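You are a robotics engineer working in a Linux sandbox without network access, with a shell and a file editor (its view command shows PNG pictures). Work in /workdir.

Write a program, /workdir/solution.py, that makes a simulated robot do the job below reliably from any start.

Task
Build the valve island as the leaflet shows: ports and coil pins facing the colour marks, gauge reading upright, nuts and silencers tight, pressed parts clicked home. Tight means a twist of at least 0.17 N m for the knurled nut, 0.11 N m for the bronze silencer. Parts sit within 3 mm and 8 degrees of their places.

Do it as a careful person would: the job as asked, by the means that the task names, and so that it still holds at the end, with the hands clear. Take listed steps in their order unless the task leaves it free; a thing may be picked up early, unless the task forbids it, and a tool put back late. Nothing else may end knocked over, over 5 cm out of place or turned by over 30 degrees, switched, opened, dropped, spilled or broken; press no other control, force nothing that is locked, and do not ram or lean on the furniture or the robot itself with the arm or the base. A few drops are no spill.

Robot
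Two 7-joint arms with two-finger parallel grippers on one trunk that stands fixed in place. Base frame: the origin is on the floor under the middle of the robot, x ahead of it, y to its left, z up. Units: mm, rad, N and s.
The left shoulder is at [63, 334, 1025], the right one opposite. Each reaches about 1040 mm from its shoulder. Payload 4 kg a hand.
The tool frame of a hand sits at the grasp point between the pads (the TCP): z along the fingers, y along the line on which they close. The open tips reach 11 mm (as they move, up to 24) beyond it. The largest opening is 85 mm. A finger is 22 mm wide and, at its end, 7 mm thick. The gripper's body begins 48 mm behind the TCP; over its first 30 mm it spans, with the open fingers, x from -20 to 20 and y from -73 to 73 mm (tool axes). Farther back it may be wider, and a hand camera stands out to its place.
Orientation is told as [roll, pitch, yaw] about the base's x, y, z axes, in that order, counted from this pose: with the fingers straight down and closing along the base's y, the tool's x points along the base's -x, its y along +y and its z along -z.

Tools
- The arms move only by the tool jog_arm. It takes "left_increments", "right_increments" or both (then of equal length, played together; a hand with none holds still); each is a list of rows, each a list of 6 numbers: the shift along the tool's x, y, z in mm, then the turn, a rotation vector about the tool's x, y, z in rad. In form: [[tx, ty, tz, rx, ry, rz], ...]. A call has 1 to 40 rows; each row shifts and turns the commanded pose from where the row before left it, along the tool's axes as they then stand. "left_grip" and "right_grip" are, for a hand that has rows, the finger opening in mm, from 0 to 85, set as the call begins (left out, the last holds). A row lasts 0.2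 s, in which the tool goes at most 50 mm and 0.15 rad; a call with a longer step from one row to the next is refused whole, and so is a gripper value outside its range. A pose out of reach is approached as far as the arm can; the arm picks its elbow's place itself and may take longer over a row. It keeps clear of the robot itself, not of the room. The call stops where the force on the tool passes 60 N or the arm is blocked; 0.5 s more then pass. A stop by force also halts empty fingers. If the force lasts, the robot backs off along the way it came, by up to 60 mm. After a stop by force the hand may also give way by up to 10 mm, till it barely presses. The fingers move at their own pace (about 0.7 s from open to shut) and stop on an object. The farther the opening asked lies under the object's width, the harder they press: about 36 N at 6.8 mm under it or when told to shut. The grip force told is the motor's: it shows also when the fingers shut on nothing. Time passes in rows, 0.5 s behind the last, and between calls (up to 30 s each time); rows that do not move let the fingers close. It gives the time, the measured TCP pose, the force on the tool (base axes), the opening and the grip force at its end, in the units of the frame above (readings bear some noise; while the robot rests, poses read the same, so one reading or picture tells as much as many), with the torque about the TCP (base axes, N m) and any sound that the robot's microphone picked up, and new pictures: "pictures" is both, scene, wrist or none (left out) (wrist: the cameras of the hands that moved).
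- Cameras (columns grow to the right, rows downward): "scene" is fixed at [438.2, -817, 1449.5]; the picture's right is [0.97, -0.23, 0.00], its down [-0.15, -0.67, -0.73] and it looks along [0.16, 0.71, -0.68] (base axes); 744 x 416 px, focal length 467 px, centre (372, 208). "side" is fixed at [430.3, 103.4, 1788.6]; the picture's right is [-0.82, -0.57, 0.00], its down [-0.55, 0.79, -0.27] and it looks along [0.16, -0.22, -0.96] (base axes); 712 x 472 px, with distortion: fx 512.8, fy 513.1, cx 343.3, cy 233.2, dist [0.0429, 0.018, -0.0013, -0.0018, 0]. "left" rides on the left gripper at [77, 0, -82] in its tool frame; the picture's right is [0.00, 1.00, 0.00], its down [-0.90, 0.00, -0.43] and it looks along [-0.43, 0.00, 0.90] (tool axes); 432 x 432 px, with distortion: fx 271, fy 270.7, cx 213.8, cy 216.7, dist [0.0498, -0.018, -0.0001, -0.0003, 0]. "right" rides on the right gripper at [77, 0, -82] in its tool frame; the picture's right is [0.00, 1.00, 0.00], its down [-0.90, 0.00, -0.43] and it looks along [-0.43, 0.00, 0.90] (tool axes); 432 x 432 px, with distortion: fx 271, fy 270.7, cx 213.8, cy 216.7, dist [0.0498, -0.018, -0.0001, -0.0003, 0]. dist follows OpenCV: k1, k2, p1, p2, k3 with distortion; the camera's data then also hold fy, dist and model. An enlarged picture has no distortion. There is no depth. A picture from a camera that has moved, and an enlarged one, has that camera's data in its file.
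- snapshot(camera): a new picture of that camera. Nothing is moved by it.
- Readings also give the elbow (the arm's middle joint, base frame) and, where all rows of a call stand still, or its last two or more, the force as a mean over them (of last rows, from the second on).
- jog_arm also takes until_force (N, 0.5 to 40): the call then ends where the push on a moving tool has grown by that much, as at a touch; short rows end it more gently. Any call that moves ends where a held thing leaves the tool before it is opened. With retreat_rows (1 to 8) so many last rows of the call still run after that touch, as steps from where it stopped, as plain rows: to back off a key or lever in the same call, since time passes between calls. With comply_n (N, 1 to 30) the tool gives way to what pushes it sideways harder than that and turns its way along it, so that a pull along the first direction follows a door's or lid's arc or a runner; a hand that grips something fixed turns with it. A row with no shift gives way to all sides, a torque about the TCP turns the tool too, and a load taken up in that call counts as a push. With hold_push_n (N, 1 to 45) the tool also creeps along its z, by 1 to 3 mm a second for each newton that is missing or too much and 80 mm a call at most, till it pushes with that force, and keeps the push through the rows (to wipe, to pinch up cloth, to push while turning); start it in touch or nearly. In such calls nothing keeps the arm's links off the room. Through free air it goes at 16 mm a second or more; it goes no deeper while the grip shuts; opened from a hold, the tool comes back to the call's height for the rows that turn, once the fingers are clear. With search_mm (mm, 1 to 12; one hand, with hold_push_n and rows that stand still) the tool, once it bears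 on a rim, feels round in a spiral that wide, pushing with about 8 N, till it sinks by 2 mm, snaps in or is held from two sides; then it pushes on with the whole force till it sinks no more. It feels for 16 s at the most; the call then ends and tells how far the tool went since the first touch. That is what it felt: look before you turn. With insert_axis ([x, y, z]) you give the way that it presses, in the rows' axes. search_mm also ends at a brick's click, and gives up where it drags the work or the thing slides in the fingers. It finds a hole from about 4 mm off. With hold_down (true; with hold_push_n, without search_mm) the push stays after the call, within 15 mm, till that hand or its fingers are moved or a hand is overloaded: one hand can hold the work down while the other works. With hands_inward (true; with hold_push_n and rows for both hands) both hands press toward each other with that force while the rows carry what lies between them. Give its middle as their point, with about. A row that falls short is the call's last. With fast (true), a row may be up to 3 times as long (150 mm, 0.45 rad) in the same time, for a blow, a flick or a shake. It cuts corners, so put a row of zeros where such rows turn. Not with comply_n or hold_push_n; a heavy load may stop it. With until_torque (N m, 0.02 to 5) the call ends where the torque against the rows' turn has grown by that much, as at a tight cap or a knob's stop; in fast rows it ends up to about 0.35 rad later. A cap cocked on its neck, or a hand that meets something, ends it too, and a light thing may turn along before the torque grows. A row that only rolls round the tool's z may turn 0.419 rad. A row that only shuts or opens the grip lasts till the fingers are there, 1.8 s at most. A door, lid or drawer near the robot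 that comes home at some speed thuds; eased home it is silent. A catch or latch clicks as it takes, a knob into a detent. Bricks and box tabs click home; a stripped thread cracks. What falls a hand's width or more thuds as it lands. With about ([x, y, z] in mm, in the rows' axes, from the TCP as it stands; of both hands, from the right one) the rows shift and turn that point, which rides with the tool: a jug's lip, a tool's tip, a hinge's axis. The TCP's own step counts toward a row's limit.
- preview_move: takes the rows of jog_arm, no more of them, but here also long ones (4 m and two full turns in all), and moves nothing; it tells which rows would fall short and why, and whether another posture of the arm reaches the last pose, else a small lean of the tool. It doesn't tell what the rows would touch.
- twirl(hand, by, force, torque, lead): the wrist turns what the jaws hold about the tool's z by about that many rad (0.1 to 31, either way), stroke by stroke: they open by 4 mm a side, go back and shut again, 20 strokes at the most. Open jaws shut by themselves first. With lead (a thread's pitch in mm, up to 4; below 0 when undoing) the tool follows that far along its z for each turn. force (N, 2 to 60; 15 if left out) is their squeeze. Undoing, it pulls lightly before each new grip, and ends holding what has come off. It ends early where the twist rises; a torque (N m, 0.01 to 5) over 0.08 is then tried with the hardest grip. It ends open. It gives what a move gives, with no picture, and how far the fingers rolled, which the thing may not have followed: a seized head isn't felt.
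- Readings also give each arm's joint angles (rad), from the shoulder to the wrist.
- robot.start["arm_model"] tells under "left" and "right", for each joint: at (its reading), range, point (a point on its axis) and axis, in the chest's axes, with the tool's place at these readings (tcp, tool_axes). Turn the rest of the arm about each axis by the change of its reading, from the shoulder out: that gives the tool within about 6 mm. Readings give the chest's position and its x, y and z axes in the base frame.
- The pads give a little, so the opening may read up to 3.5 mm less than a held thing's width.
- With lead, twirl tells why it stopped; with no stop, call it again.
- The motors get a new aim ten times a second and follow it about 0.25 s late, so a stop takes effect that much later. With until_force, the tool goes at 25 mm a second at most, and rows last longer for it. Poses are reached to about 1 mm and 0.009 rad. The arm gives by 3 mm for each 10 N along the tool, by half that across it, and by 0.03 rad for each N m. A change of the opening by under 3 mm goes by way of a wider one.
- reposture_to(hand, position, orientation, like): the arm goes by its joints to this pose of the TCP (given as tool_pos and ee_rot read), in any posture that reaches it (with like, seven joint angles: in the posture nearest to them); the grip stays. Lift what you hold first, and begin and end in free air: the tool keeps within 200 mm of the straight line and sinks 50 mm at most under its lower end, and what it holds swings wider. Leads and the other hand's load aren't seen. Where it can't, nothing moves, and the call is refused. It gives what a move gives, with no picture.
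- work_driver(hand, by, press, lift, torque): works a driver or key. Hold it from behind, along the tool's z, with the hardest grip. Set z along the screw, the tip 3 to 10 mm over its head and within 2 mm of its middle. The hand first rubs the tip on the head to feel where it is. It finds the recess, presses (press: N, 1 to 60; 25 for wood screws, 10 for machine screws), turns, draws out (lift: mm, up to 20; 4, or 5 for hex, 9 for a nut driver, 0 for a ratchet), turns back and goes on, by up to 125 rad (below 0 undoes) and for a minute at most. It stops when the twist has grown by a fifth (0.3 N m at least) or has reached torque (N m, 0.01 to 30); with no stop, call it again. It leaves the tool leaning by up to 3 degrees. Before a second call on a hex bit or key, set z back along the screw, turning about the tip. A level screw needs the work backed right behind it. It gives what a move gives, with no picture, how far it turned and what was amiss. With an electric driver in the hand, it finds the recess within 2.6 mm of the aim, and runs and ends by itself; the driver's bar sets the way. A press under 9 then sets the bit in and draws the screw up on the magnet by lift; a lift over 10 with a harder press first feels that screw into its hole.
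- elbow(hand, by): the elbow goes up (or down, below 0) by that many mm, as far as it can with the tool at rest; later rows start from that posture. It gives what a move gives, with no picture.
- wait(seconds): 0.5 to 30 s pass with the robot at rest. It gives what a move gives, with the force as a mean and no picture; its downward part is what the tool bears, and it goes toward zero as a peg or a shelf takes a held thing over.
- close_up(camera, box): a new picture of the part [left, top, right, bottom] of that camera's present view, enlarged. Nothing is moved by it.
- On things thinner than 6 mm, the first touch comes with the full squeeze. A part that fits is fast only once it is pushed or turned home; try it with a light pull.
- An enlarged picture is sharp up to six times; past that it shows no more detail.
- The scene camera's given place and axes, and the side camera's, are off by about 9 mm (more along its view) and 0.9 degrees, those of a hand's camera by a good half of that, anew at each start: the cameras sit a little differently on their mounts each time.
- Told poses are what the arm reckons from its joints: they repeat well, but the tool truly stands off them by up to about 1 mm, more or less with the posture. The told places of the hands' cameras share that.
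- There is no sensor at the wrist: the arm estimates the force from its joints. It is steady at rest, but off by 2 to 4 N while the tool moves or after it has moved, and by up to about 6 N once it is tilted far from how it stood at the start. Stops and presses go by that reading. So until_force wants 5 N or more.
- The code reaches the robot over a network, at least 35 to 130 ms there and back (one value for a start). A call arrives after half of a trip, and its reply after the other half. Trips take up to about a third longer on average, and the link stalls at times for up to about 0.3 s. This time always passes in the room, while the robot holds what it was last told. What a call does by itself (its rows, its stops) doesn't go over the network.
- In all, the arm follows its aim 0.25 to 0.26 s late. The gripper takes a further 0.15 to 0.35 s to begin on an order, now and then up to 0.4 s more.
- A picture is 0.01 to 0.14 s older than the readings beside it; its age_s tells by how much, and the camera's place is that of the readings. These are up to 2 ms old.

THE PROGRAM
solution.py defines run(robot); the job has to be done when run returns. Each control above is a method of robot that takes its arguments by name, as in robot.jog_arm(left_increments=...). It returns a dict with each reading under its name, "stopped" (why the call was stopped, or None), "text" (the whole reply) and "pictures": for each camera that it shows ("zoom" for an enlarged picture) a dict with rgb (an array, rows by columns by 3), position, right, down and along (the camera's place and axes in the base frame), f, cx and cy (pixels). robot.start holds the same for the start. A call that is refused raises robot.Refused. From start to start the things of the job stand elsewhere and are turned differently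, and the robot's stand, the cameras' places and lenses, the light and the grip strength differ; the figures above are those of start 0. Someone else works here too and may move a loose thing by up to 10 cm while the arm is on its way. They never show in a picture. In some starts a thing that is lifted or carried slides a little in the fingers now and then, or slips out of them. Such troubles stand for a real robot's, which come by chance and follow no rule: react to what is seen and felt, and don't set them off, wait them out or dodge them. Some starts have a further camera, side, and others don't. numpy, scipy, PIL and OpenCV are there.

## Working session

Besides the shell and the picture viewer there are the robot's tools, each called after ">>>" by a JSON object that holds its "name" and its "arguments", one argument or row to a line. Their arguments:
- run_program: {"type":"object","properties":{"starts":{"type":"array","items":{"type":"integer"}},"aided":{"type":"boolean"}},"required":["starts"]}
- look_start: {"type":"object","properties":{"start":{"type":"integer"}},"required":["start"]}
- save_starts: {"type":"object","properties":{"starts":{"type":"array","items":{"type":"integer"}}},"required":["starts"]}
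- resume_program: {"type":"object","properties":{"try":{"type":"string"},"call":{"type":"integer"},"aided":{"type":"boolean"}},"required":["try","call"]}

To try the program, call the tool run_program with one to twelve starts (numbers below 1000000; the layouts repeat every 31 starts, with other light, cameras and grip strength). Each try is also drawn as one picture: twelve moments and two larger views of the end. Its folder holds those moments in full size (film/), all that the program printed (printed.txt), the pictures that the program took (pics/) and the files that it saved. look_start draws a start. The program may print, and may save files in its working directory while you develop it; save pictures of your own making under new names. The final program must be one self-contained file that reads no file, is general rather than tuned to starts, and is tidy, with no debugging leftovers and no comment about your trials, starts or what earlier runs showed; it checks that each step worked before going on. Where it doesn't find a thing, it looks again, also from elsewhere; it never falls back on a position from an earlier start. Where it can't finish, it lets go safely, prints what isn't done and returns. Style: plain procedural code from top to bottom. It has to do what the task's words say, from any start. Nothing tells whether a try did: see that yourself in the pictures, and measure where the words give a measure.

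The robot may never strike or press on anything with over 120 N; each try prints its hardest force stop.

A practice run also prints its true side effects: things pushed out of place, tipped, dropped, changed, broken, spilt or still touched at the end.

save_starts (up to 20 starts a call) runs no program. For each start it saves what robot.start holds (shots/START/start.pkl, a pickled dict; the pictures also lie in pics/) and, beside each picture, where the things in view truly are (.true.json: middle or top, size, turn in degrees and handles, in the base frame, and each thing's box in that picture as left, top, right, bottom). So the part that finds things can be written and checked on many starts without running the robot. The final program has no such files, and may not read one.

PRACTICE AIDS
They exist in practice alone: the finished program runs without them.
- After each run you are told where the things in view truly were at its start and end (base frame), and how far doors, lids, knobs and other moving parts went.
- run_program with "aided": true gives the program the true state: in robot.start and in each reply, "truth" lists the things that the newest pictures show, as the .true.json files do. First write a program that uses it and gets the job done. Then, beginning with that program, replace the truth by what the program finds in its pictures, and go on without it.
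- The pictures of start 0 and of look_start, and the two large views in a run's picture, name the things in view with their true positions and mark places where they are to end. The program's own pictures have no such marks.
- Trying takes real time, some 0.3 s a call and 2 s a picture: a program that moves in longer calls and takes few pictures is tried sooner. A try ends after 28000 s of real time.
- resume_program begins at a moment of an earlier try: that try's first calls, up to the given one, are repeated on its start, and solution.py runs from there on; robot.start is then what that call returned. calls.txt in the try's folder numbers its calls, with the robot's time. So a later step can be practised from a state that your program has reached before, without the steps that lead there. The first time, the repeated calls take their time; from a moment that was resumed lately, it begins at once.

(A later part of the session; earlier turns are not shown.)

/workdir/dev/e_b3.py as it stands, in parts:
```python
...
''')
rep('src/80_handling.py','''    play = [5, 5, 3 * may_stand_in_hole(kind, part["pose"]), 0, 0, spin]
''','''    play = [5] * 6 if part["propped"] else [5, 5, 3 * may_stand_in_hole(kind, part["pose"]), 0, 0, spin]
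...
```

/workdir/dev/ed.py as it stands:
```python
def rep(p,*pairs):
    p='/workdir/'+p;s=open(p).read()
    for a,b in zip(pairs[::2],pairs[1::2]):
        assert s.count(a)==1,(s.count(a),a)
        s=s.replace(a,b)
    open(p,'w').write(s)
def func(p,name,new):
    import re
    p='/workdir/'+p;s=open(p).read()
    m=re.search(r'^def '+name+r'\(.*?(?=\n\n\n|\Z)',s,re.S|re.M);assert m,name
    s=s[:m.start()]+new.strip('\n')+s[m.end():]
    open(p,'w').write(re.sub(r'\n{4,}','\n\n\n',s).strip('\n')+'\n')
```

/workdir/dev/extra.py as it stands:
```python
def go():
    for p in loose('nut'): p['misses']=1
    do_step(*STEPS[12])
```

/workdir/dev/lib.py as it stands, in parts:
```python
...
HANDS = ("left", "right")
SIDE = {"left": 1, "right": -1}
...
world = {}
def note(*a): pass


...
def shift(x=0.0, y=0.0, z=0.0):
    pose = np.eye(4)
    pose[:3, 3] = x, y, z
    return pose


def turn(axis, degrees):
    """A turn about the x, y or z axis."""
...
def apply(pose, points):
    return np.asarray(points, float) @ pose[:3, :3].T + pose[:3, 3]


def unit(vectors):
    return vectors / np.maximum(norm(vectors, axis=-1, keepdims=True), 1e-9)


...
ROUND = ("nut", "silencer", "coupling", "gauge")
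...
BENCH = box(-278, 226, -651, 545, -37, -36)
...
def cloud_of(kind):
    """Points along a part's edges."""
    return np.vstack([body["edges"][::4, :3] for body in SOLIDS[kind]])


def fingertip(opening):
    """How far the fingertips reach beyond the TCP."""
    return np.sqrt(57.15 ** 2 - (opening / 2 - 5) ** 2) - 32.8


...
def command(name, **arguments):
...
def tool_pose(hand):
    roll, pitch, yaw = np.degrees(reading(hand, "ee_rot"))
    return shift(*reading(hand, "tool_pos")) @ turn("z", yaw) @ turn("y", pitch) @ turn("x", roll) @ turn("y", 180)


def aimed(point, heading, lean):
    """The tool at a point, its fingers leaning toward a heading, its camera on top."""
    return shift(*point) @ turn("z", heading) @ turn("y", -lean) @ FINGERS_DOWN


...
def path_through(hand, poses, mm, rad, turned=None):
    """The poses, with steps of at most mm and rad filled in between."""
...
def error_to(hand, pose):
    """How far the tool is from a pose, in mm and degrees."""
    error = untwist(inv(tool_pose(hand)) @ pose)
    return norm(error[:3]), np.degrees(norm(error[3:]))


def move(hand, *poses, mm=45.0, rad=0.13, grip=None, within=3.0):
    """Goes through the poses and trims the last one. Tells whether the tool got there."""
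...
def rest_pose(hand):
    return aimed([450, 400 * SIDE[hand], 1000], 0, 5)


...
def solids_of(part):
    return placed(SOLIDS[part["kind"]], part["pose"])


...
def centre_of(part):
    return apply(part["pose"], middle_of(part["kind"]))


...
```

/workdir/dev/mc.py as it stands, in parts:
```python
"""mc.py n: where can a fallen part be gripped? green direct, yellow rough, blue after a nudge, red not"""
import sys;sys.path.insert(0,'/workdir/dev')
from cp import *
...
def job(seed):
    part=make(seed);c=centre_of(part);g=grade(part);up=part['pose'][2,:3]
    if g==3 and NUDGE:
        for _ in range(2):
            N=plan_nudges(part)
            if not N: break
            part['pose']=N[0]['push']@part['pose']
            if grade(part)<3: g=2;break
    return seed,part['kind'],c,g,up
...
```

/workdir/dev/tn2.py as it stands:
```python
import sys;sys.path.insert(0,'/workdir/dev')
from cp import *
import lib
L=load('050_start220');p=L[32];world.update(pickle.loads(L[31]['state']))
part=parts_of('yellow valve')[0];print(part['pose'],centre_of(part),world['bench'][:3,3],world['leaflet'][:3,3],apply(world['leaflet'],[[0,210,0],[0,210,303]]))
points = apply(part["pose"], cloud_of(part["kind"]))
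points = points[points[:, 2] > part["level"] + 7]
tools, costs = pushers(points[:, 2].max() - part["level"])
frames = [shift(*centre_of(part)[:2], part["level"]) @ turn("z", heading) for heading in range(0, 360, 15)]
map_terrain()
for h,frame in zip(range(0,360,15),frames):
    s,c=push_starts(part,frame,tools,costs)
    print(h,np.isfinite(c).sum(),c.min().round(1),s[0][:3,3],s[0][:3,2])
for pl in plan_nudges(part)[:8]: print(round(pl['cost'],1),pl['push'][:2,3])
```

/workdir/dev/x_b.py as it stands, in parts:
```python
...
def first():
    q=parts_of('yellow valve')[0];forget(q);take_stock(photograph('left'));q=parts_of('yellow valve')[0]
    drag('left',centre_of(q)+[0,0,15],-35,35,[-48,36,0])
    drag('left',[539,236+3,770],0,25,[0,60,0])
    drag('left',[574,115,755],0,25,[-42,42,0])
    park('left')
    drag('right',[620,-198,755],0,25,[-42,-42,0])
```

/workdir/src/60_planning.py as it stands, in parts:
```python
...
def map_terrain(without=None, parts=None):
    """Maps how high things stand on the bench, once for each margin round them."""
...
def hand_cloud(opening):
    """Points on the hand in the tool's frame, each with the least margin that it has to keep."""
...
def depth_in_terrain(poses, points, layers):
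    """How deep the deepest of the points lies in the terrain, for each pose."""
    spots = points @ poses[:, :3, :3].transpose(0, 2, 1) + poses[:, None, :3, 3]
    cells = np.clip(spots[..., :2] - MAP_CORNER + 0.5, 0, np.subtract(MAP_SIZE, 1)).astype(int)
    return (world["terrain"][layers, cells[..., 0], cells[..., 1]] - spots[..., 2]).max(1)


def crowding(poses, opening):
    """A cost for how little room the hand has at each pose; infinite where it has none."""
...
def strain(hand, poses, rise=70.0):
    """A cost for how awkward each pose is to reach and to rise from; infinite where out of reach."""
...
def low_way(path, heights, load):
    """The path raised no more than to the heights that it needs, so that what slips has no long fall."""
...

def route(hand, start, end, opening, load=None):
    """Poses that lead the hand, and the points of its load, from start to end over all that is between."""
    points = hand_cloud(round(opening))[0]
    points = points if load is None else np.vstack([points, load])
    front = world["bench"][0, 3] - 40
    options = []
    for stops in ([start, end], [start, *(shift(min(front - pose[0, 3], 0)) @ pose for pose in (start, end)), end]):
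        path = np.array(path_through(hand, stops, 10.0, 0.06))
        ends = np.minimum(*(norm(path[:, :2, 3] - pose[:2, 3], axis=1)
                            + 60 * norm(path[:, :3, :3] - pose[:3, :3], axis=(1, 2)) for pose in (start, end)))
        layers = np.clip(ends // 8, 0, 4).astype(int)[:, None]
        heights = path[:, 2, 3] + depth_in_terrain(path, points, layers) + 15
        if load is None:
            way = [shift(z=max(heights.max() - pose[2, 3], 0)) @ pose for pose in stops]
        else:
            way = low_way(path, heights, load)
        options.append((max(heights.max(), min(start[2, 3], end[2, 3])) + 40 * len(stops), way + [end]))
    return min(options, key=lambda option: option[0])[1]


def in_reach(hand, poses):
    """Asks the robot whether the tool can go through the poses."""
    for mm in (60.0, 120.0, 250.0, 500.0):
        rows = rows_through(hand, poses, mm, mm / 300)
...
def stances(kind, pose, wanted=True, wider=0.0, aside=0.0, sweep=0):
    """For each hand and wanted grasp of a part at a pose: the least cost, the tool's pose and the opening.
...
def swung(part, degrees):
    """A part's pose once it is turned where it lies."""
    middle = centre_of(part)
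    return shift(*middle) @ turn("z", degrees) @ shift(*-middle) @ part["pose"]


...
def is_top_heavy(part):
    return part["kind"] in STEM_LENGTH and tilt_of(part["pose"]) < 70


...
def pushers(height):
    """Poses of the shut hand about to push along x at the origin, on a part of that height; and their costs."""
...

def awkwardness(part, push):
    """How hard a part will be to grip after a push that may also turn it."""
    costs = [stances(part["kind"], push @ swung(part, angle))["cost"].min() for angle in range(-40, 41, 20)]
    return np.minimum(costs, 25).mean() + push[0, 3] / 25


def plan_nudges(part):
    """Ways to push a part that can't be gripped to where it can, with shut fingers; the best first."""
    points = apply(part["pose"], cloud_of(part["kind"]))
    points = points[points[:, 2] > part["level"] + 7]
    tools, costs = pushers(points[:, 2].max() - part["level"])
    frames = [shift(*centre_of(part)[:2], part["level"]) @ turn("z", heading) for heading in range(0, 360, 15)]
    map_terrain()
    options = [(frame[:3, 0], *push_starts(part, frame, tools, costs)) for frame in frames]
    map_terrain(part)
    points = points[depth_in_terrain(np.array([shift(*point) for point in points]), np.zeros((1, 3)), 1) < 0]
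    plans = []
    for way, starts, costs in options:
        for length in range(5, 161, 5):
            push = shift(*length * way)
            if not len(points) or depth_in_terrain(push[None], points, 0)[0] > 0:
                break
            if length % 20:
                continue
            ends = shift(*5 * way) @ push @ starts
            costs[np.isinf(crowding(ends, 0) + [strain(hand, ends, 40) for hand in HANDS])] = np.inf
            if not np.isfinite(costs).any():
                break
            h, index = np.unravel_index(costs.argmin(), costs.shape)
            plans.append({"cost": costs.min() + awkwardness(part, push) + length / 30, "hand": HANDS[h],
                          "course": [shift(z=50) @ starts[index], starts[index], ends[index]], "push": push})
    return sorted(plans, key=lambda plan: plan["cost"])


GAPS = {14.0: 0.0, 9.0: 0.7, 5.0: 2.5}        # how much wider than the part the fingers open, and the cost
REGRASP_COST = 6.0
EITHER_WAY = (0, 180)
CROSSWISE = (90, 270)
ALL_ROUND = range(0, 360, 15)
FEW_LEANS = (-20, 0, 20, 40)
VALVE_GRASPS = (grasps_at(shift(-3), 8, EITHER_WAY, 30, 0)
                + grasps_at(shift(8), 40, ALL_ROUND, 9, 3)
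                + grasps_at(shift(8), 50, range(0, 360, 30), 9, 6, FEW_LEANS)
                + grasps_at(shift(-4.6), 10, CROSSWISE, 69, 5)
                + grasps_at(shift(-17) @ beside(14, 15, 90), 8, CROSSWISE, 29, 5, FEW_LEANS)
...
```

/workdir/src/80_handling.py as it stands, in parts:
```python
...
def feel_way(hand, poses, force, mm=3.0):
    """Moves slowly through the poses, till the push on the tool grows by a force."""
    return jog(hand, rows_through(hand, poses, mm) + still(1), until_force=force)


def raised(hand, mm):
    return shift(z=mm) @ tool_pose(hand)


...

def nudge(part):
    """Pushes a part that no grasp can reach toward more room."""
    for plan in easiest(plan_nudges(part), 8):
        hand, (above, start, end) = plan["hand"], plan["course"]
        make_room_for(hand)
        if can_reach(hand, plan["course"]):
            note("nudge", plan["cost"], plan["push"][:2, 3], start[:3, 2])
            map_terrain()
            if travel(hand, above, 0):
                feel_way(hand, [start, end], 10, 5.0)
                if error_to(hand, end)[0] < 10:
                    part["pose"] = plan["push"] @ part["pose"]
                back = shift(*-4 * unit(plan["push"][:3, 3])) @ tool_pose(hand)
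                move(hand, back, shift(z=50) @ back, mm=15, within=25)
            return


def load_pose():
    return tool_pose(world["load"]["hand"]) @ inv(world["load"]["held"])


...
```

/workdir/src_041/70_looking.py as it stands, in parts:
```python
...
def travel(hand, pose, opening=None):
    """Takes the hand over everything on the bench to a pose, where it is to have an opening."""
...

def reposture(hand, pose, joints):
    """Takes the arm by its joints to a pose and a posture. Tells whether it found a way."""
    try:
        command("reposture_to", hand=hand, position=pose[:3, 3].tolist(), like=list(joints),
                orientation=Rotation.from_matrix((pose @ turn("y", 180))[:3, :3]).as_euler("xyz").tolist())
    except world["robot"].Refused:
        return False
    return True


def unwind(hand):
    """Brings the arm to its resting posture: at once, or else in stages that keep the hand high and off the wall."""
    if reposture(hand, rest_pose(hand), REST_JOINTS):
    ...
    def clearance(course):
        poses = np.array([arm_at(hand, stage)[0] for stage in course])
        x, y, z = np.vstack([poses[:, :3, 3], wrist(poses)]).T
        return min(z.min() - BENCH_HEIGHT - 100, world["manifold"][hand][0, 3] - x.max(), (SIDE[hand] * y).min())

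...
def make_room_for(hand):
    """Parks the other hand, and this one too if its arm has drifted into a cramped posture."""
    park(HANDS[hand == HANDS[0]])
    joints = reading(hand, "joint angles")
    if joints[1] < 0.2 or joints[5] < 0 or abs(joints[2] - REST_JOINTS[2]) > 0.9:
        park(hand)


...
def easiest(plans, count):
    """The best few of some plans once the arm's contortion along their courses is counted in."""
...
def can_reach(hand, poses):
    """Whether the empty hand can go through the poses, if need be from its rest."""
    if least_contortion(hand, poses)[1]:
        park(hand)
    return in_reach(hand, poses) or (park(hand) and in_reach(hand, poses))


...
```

```bash
cd /workdir && cat > dev/e_c.py <<'EOF'
import sys;sys.path.insert(0,'/workdir/dev')
from ed import *
F='src/60_planning.py'
func(F,'route','''
def route(hand, start, end, opening, load=None):
    """Poses that lead the hand, and the points of its load, from start to end: straight, or round by the front."""
    points = hand_cloud(round(opening))[0]
    points = points if load is None else np.vstack([points, load])
    front = world["bench"][0, 3] - (40 if load is None else 100)
    options = []
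    for stops in ([start, end], [start, *(shift(min(front - pose[0, 3], 0)) @ pose for pose in (start, end)), end]):
        path = np.array(path_through(hand, stops, 10.0, 0.06))
        ends = np.minimum(*(norm(path[:, :2, 3] - pose[:2, 3], axis=1)
                            + 60 * norm(path[:, :3, :3] - pose[:3, :3], axis=(1, 2)) for pose in (start, end)))
        layers = np.clip(ends // 8, 0, 4).astype(int)[:, None]
        heights = path[:, 2, 3] + depth_in_terrain(path, points, layers) + 15
        if load is None:
            way = [shift(z=max(heights.max() - pose[2, 3], 0)) @ pose for pose in stops]
            cost = max(heights.max(), min(start[2, 3], end[2, 3]))
        else:
            way = low_way(path, heights, load)
            heights = np.array(way)[:, 2, 3]
            cost = np.sum(heights - heights.min())
        options.append((cost + 40 * len(stops), way + [end]))
    return min(options, key=lambda option: option[0])[1]
''')
func(F,'push_starts','''
def best_starts(starts, costs):
    """The best of some poses of the shut hand, with their costs for either hand."""
    costs = np.array([strain(hand, starts, 40) for hand in HANDS]) + costs
    reached = np.isfinite(costs).any(0)
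    costs[:, reached] += crowding(starts[reached], 0)
    best = np.argsort(costs.min(0))[:150]
    return starts[best], costs[:, best]


def push_starts(part, frame, tools, costs):
    """Poses from which to push a part along a frame's x."""
    x, y, _ = apply(inv(frame) @ part["pose"], cloud_of(part["kind"])).T
    asides = np.array([0, -7, 7, -14, 14])
    starts = np.vstack([frame @ shift(x[abs(y - aside) < 12].min(initial=0) - 5, aside) @ tools for aside in asides])
    swing = 2 * np.ptp(x) / np.ptp(y) + abs(asides[:, None]) / 5        # how much the part tends to swing aside
    return best_starts(starts, np.ravel(costs + swing))


def drag_starts(part):
    """Poses from which to set the fingertips on a part's top, to drag it."""
    body = next(body for body in solids_of(part) if body["colour"])["corners"]
    top = np.r_[body.mean(0)[:2], body[:, 2].max() + 5]
    choices = np.array([(heading, lean) for heading in range(0, 360, 10) for lean in range(-54, 55, 6)])
    starts = [aimed(top, heading, lean) @ shift(11 * np.sign(lean), 0, -fingertip(0)) for heading, lean in choices]
    return best_starts(np.array(starts), abs(choices[:, 1] - 20) / 30 - 3)
''')
func(F,'awkwardness','''
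def awkwardness(part, push):
    """How hard a part will be to grip after a push that may also turn it."""
    costs = [stances(part["kind"], push @ swung(part, angle))["cost"].min() for angle in range(-40, 41, 20)]
    return np.minimum(costs, 35).mean()
''')
func(F,'plan_nudges','''
def plan_nudges(part):
    """Ways to push or drag a part that can't be gripped to where it can, with shut fingers; the best first."""
    points = apply(part["pose"], cloud_of(part["kind"]))
    points = points[points[:, 2] > part["level"] + 7]
    tools, costs = pushers(points[:, 2].max() - part["level"])
    frames = [shift(*centre_of(part)[:2], part["level"]) @ turn("z", heading) for heading in range(0, 360, 15)]
    map_terrain()
    drags, drag_costs = drag_starts(part)
    options = []
    for frame in frames:
        rolls = part["kind"] in ROUND and abs(inv(frame) @ part["pose"])[[0, 2], 2].max() < 0.9
        pushes, push_costs = push_starts(part, frame, tools, costs)
        barred = np.inf if rolls or is_top_heavy(part) or part["propped"] else 0
        options.append((frame[:3, 0], np.vstack([drags, pushes]), np.hstack([drag_costs + barred, push_costs])))
    map_terrain(part)
    points = points[depth_in_terrain(np.array([shift(*point) for point in points]), np.zeros((1, 3)), 1) < 0]
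    plans = []
    for way, starts, costs in options:
        for length in range(5, 281, 5):
            push = shift(*length * way)
            if not len(points) or depth_in_terrain(push[None], points, 0)[0] > 0 or near_edge(apply(push, points)):
                break
            if length % 20:
                continue
            ends = shift(*5 * way) @ push @ starts
            costs[np.isinf(crowding(ends, 0) + [strain(hand, ends, 40) for hand in HANDS])] = np.inf
            if costs.min() + length / 30 + push[0, 3] / 40 >= min([plan["cost"] + 5 for plan in plans], default=np.inf):
                break
            h, index = np.unravel_index(costs.argmin(), costs.shape)
            left = awkwardness(part, push)
            plans.append({"cost": costs.min() + length / 30 + push[0, 3] / 40 + left, "hand": HANDS[h], "push": push,
                          "course": [shift(z=50) @ starts[index], starts[index], ends[index]],
                          "drags": index < len(drags)})
            if left < 4:
                break
    return sorted(plans, key=lambda plan: plan["cost"])
''')
rep(F,'''def awkwardness(part, push):''','''def near_edge(points):
    """Whether any of the points is close to the bench's front or ends."""
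    x, y, _ = apply(inv(world["bench"]), points).T
    low, high = BENCH["corners"].min(0) + 25, BENCH["corners"].max(0) - 25
    return x.min() < low[0] or y.min() < low[1] or y.max() > high[1]


def awkwardness(part, push):''')
func('src/80_handling.py','nudge','''
def nudge(part):
    """Pushes a part that no grasp can reach toward more room, or drags it there by its top."""
    for plan in easiest(plan_nudges(part), 8):
        hand, (above, start, end) = plan["hand"], plan["course"]
        make_room_for(hand)
        if can_reach(hand, plan["course"]):
            note("nudge", plan["drags"], plan["cost"], plan["push"][:2, 3], start[:3, 2])
            map_terrain()
            if travel(hand, above, 0):
                if plan["drags"]:
                    feel_way(hand, [shift(z=-10) @ start], 5)
                    start, end = raised(hand, -7), plan["push"] @ raised(hand, -7)
                feel_way(hand, [start, end], 20 if plan["drags"] else 10, 5.0)
                if error_to(hand, end)[0] < 15:
                    part["pose"] = plan["push"] @ part["pose"]
                back = shift(*-4 * unit(plan["push"][:3, 3])) @ tool_pose(hand)
                move(hand, back, shift(z=50) @ back, mm=15, within=25)
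            return
''')
F='src/70_looking.py'
func(F,'reposture','''
def reposture(hand, pose, joints):
    """Takes the arm by its joints to a pose and a posture. Tells whether it found a way in a few goes."""
    orientation = Rotation.from_matrix((pose @ turn("y", 180))[:3, :3]).as_euler("xyz").tolist()
    for _ in range(3):
        try:
            command("reposture_to", hand=hand, position=pose[:3, 3].tolist(), orientation=orientation, like=joints)
            return True
        except world["robot"].Refused:
            continue
    return False
''')
rep(F,'''world["manifold"][hand][0, 3] - x.max(), (SIDE[hand] * y).min())''','''rest_pose(hand)[0, 3] + 170 - x.max(), (SIDE[hand] * y).min())''')
rep('dev/mc.py','''        for _ in range(2):
            N=plan_nudges(part)
''','''        for _ in range(2):
            t=time.time();N=plan_nudges(part);print(seed,part['kind'],round(time.time()-t),[(n['drags'],round(n['cost']),n['push'][:2,3].round()) for n in N[:1]],file=open('/tmp/mc.log','a'))
''')
EOF
python3 dev/e_c.py && ./mk.sh dev/none.py && sed -i '/^for h,frame/,/print(h,/d' dev/tn2.py && time python3 dev/tn2.py | tail -8; rm -f /tmp/mc.log; (OMP_NUM_THREADS=1 timeout 570 python3 dev/mc.py /tmp/mc0.pkl nudge); wc -l /tmp/mc.log
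```

```text
0.0 [-56.57  56.57]
0.2 [-69.28  40.  ]
0.8 [-40.    69.28]
0.9 [-120.    0.]
1.3 [-77.27  20.71]
5.6 [-67.29 251.14]
8.8 [-31.06 115.91]
9.3 [-36.23 135.23]
green valve [0 0 3 4]
plate [ 0  0 14  1]
coil [ 0  0 18 10]
nut [ 0  0 20 17]
silencer [0 0 7 6]
coupling [0 0 2 4]
gauge [0 0 7 6]
144 /tmp/mc.log
real	0m14.147s
user	0m13.438s
sys	0m0.538s
```

```bash
cd /workdir && ls && ls dev && cat mk.sh && cat dev/x_b.py && cat dev/mkr.py && wc src/*
```

```text
__pycache__
dev
good_019_dev.py
mk.sh
pics
runs
shots
solution.py
solution_036.py
src
src_019
src_021
src_028
src_034
src_036
src_041
start0
t.py
base.py
cal0.pkl
cal0.py
cp.py
drift.py
drops.py
e1.py
e2.py
e3.py
e4.py
e_b.py
e_b2.py
e_b3.py
e_c.py
ed.py
extra.py
grips.py
hooks.py
kin.py
lg.sh
lib.py
mc.py
mc2.py
meas.py
mkpic.py
mkr.py
mkres.py
mont.py
none.py
off.py
par.py
pv.py
q6.py
q7.py
q8.py
recal.py
res.py
s2.sh
st.sh
surv.pkl
t39.py
t42.py
tb.py
tb2.py
tb3.py
tb4.py
tc.py
tflip.py
tload.py
tn.py
tn2.py
tplan.py
tsurv.py
tsurv2.py
tzoom.py
vend.py
vload.py
w14.pkl
x1.py
x2.py
x20.py
x21.py
x22.py
x3.py
x30.py
x_b.py
xh.py
xpop.py
xt.py
#!/bin/bash
cd /workdir
python3 - "$@" <<'PY'
import sys,glob,re
src='\n\n\n'.join(open(f).read().strip('\n') for f in sorted(glob.glob('src/*.py')))+'\n'
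open('dev/lib.py','w').write(src)
if len(sys.argv)>1:
    src+=''.join('\n\n'+open(f).read() for f in ['dev/hooks.py']+sys.argv[1:])
else:
    src=re.sub(r'^ +note\(.*\n','',src,flags=re.M).replace('def note(*a): pass\n\n\n','')
open('solution.py','w').write(src)
PY
python3 -m py_compile solution.py
STOP_AT[0]=1
def drag(h,top,heading,lean,way,force=5):
    tool=aimed(top,heading,lean)@shift(11,0,-fingertip(0))
    map_terrain();travel(h,shift(z=25)@tool,0)
    feel_way(h,[shift(z=-4)@tool],force)
    jog(h,rows_through(h,[raised(h,-7),shift(*way)@raised(h,-7)],5.0)+still(1))
    move(h,raised(h,50),within=25)
def first():
    q=parts_of('yellow valve')[0];forget(q);take_stock(photograph('left'));q=parts_of('yellow valve')[0]
    drag('left',centre_of(q)+[0,0,15],-35,35,[-48,36,0])
    drag('left',[539,236+3,770],0,25,[0,60,0])
    drag('left',[574,115,755],0,25,[-42,42,0])
    park('left')
    drag('right',[620,-198,755],0,25,[-42,-42,0])
"""mkr.py run step extra.py: resume with the world of a dev run's step; extra.py may define first() to run before the steps"""
import sys,pickle,base64,zlib,subprocess
run,step=sys.argv[1],int(sys.argv[2])
call,st,lens=pickle.load(open(f'/workdir/runs/{run}/snap.pkl','rb'))[step]
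arms=pickle.load(open('/workdir/shots/0/start.pkl','rb'))['arm_model']
blob=base64.b64encode(zlib.compress(pickle.dumps((st,lens,arms)))).decode()
open('/workdir/dev/res.py','w').write(f'''import base64,zlib
_st,_lens,_arms=pickle.loads(zlib.decompress(base64.b64decode("{blob}")))
def first(): pass
def get_bearings():
    world.update(pickle.loads(_st));world['lens']=_lens;_N[0]={call}
    for q in world['parts']: q.setdefault('propped',False)
    map_terrain();first()
def bring_forward(): pass
_ds2=do_step
def do_step(kind,place):
    if STEPS.index((kind,place))>={step}: _ds2(kind,place)
_run2=run
def run(robot):
    robot.start.setdefault('pictures',{{}});robot.start.setdefault('arm_model',_arms);_run2(robot)
''')
subprocess.run(['/workdir/mk.sh','dev/res.py']+sys.argv[3:]);print('call',call)
    20     91    540 src/00_head.py
   102    477   3757 src/10_geometry.py
   139   1168   7756 src/20_models.py
   180    956   7428 src/30_arms.py
    64    403   3201 src/40_pictures.py
    74    590   4373 src/42_edges.py
    70    426   3462 src/45_manifold.py
   324   2124  17061 src/50_finding.py
   457   3058  23890 src/60_planning.py
   184   1053   8627 src/70_looking.py
   433   2451  20440 src/80_handling.py
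   177    872   7680 src/90_job.py
  2224  13669 108215 total
```

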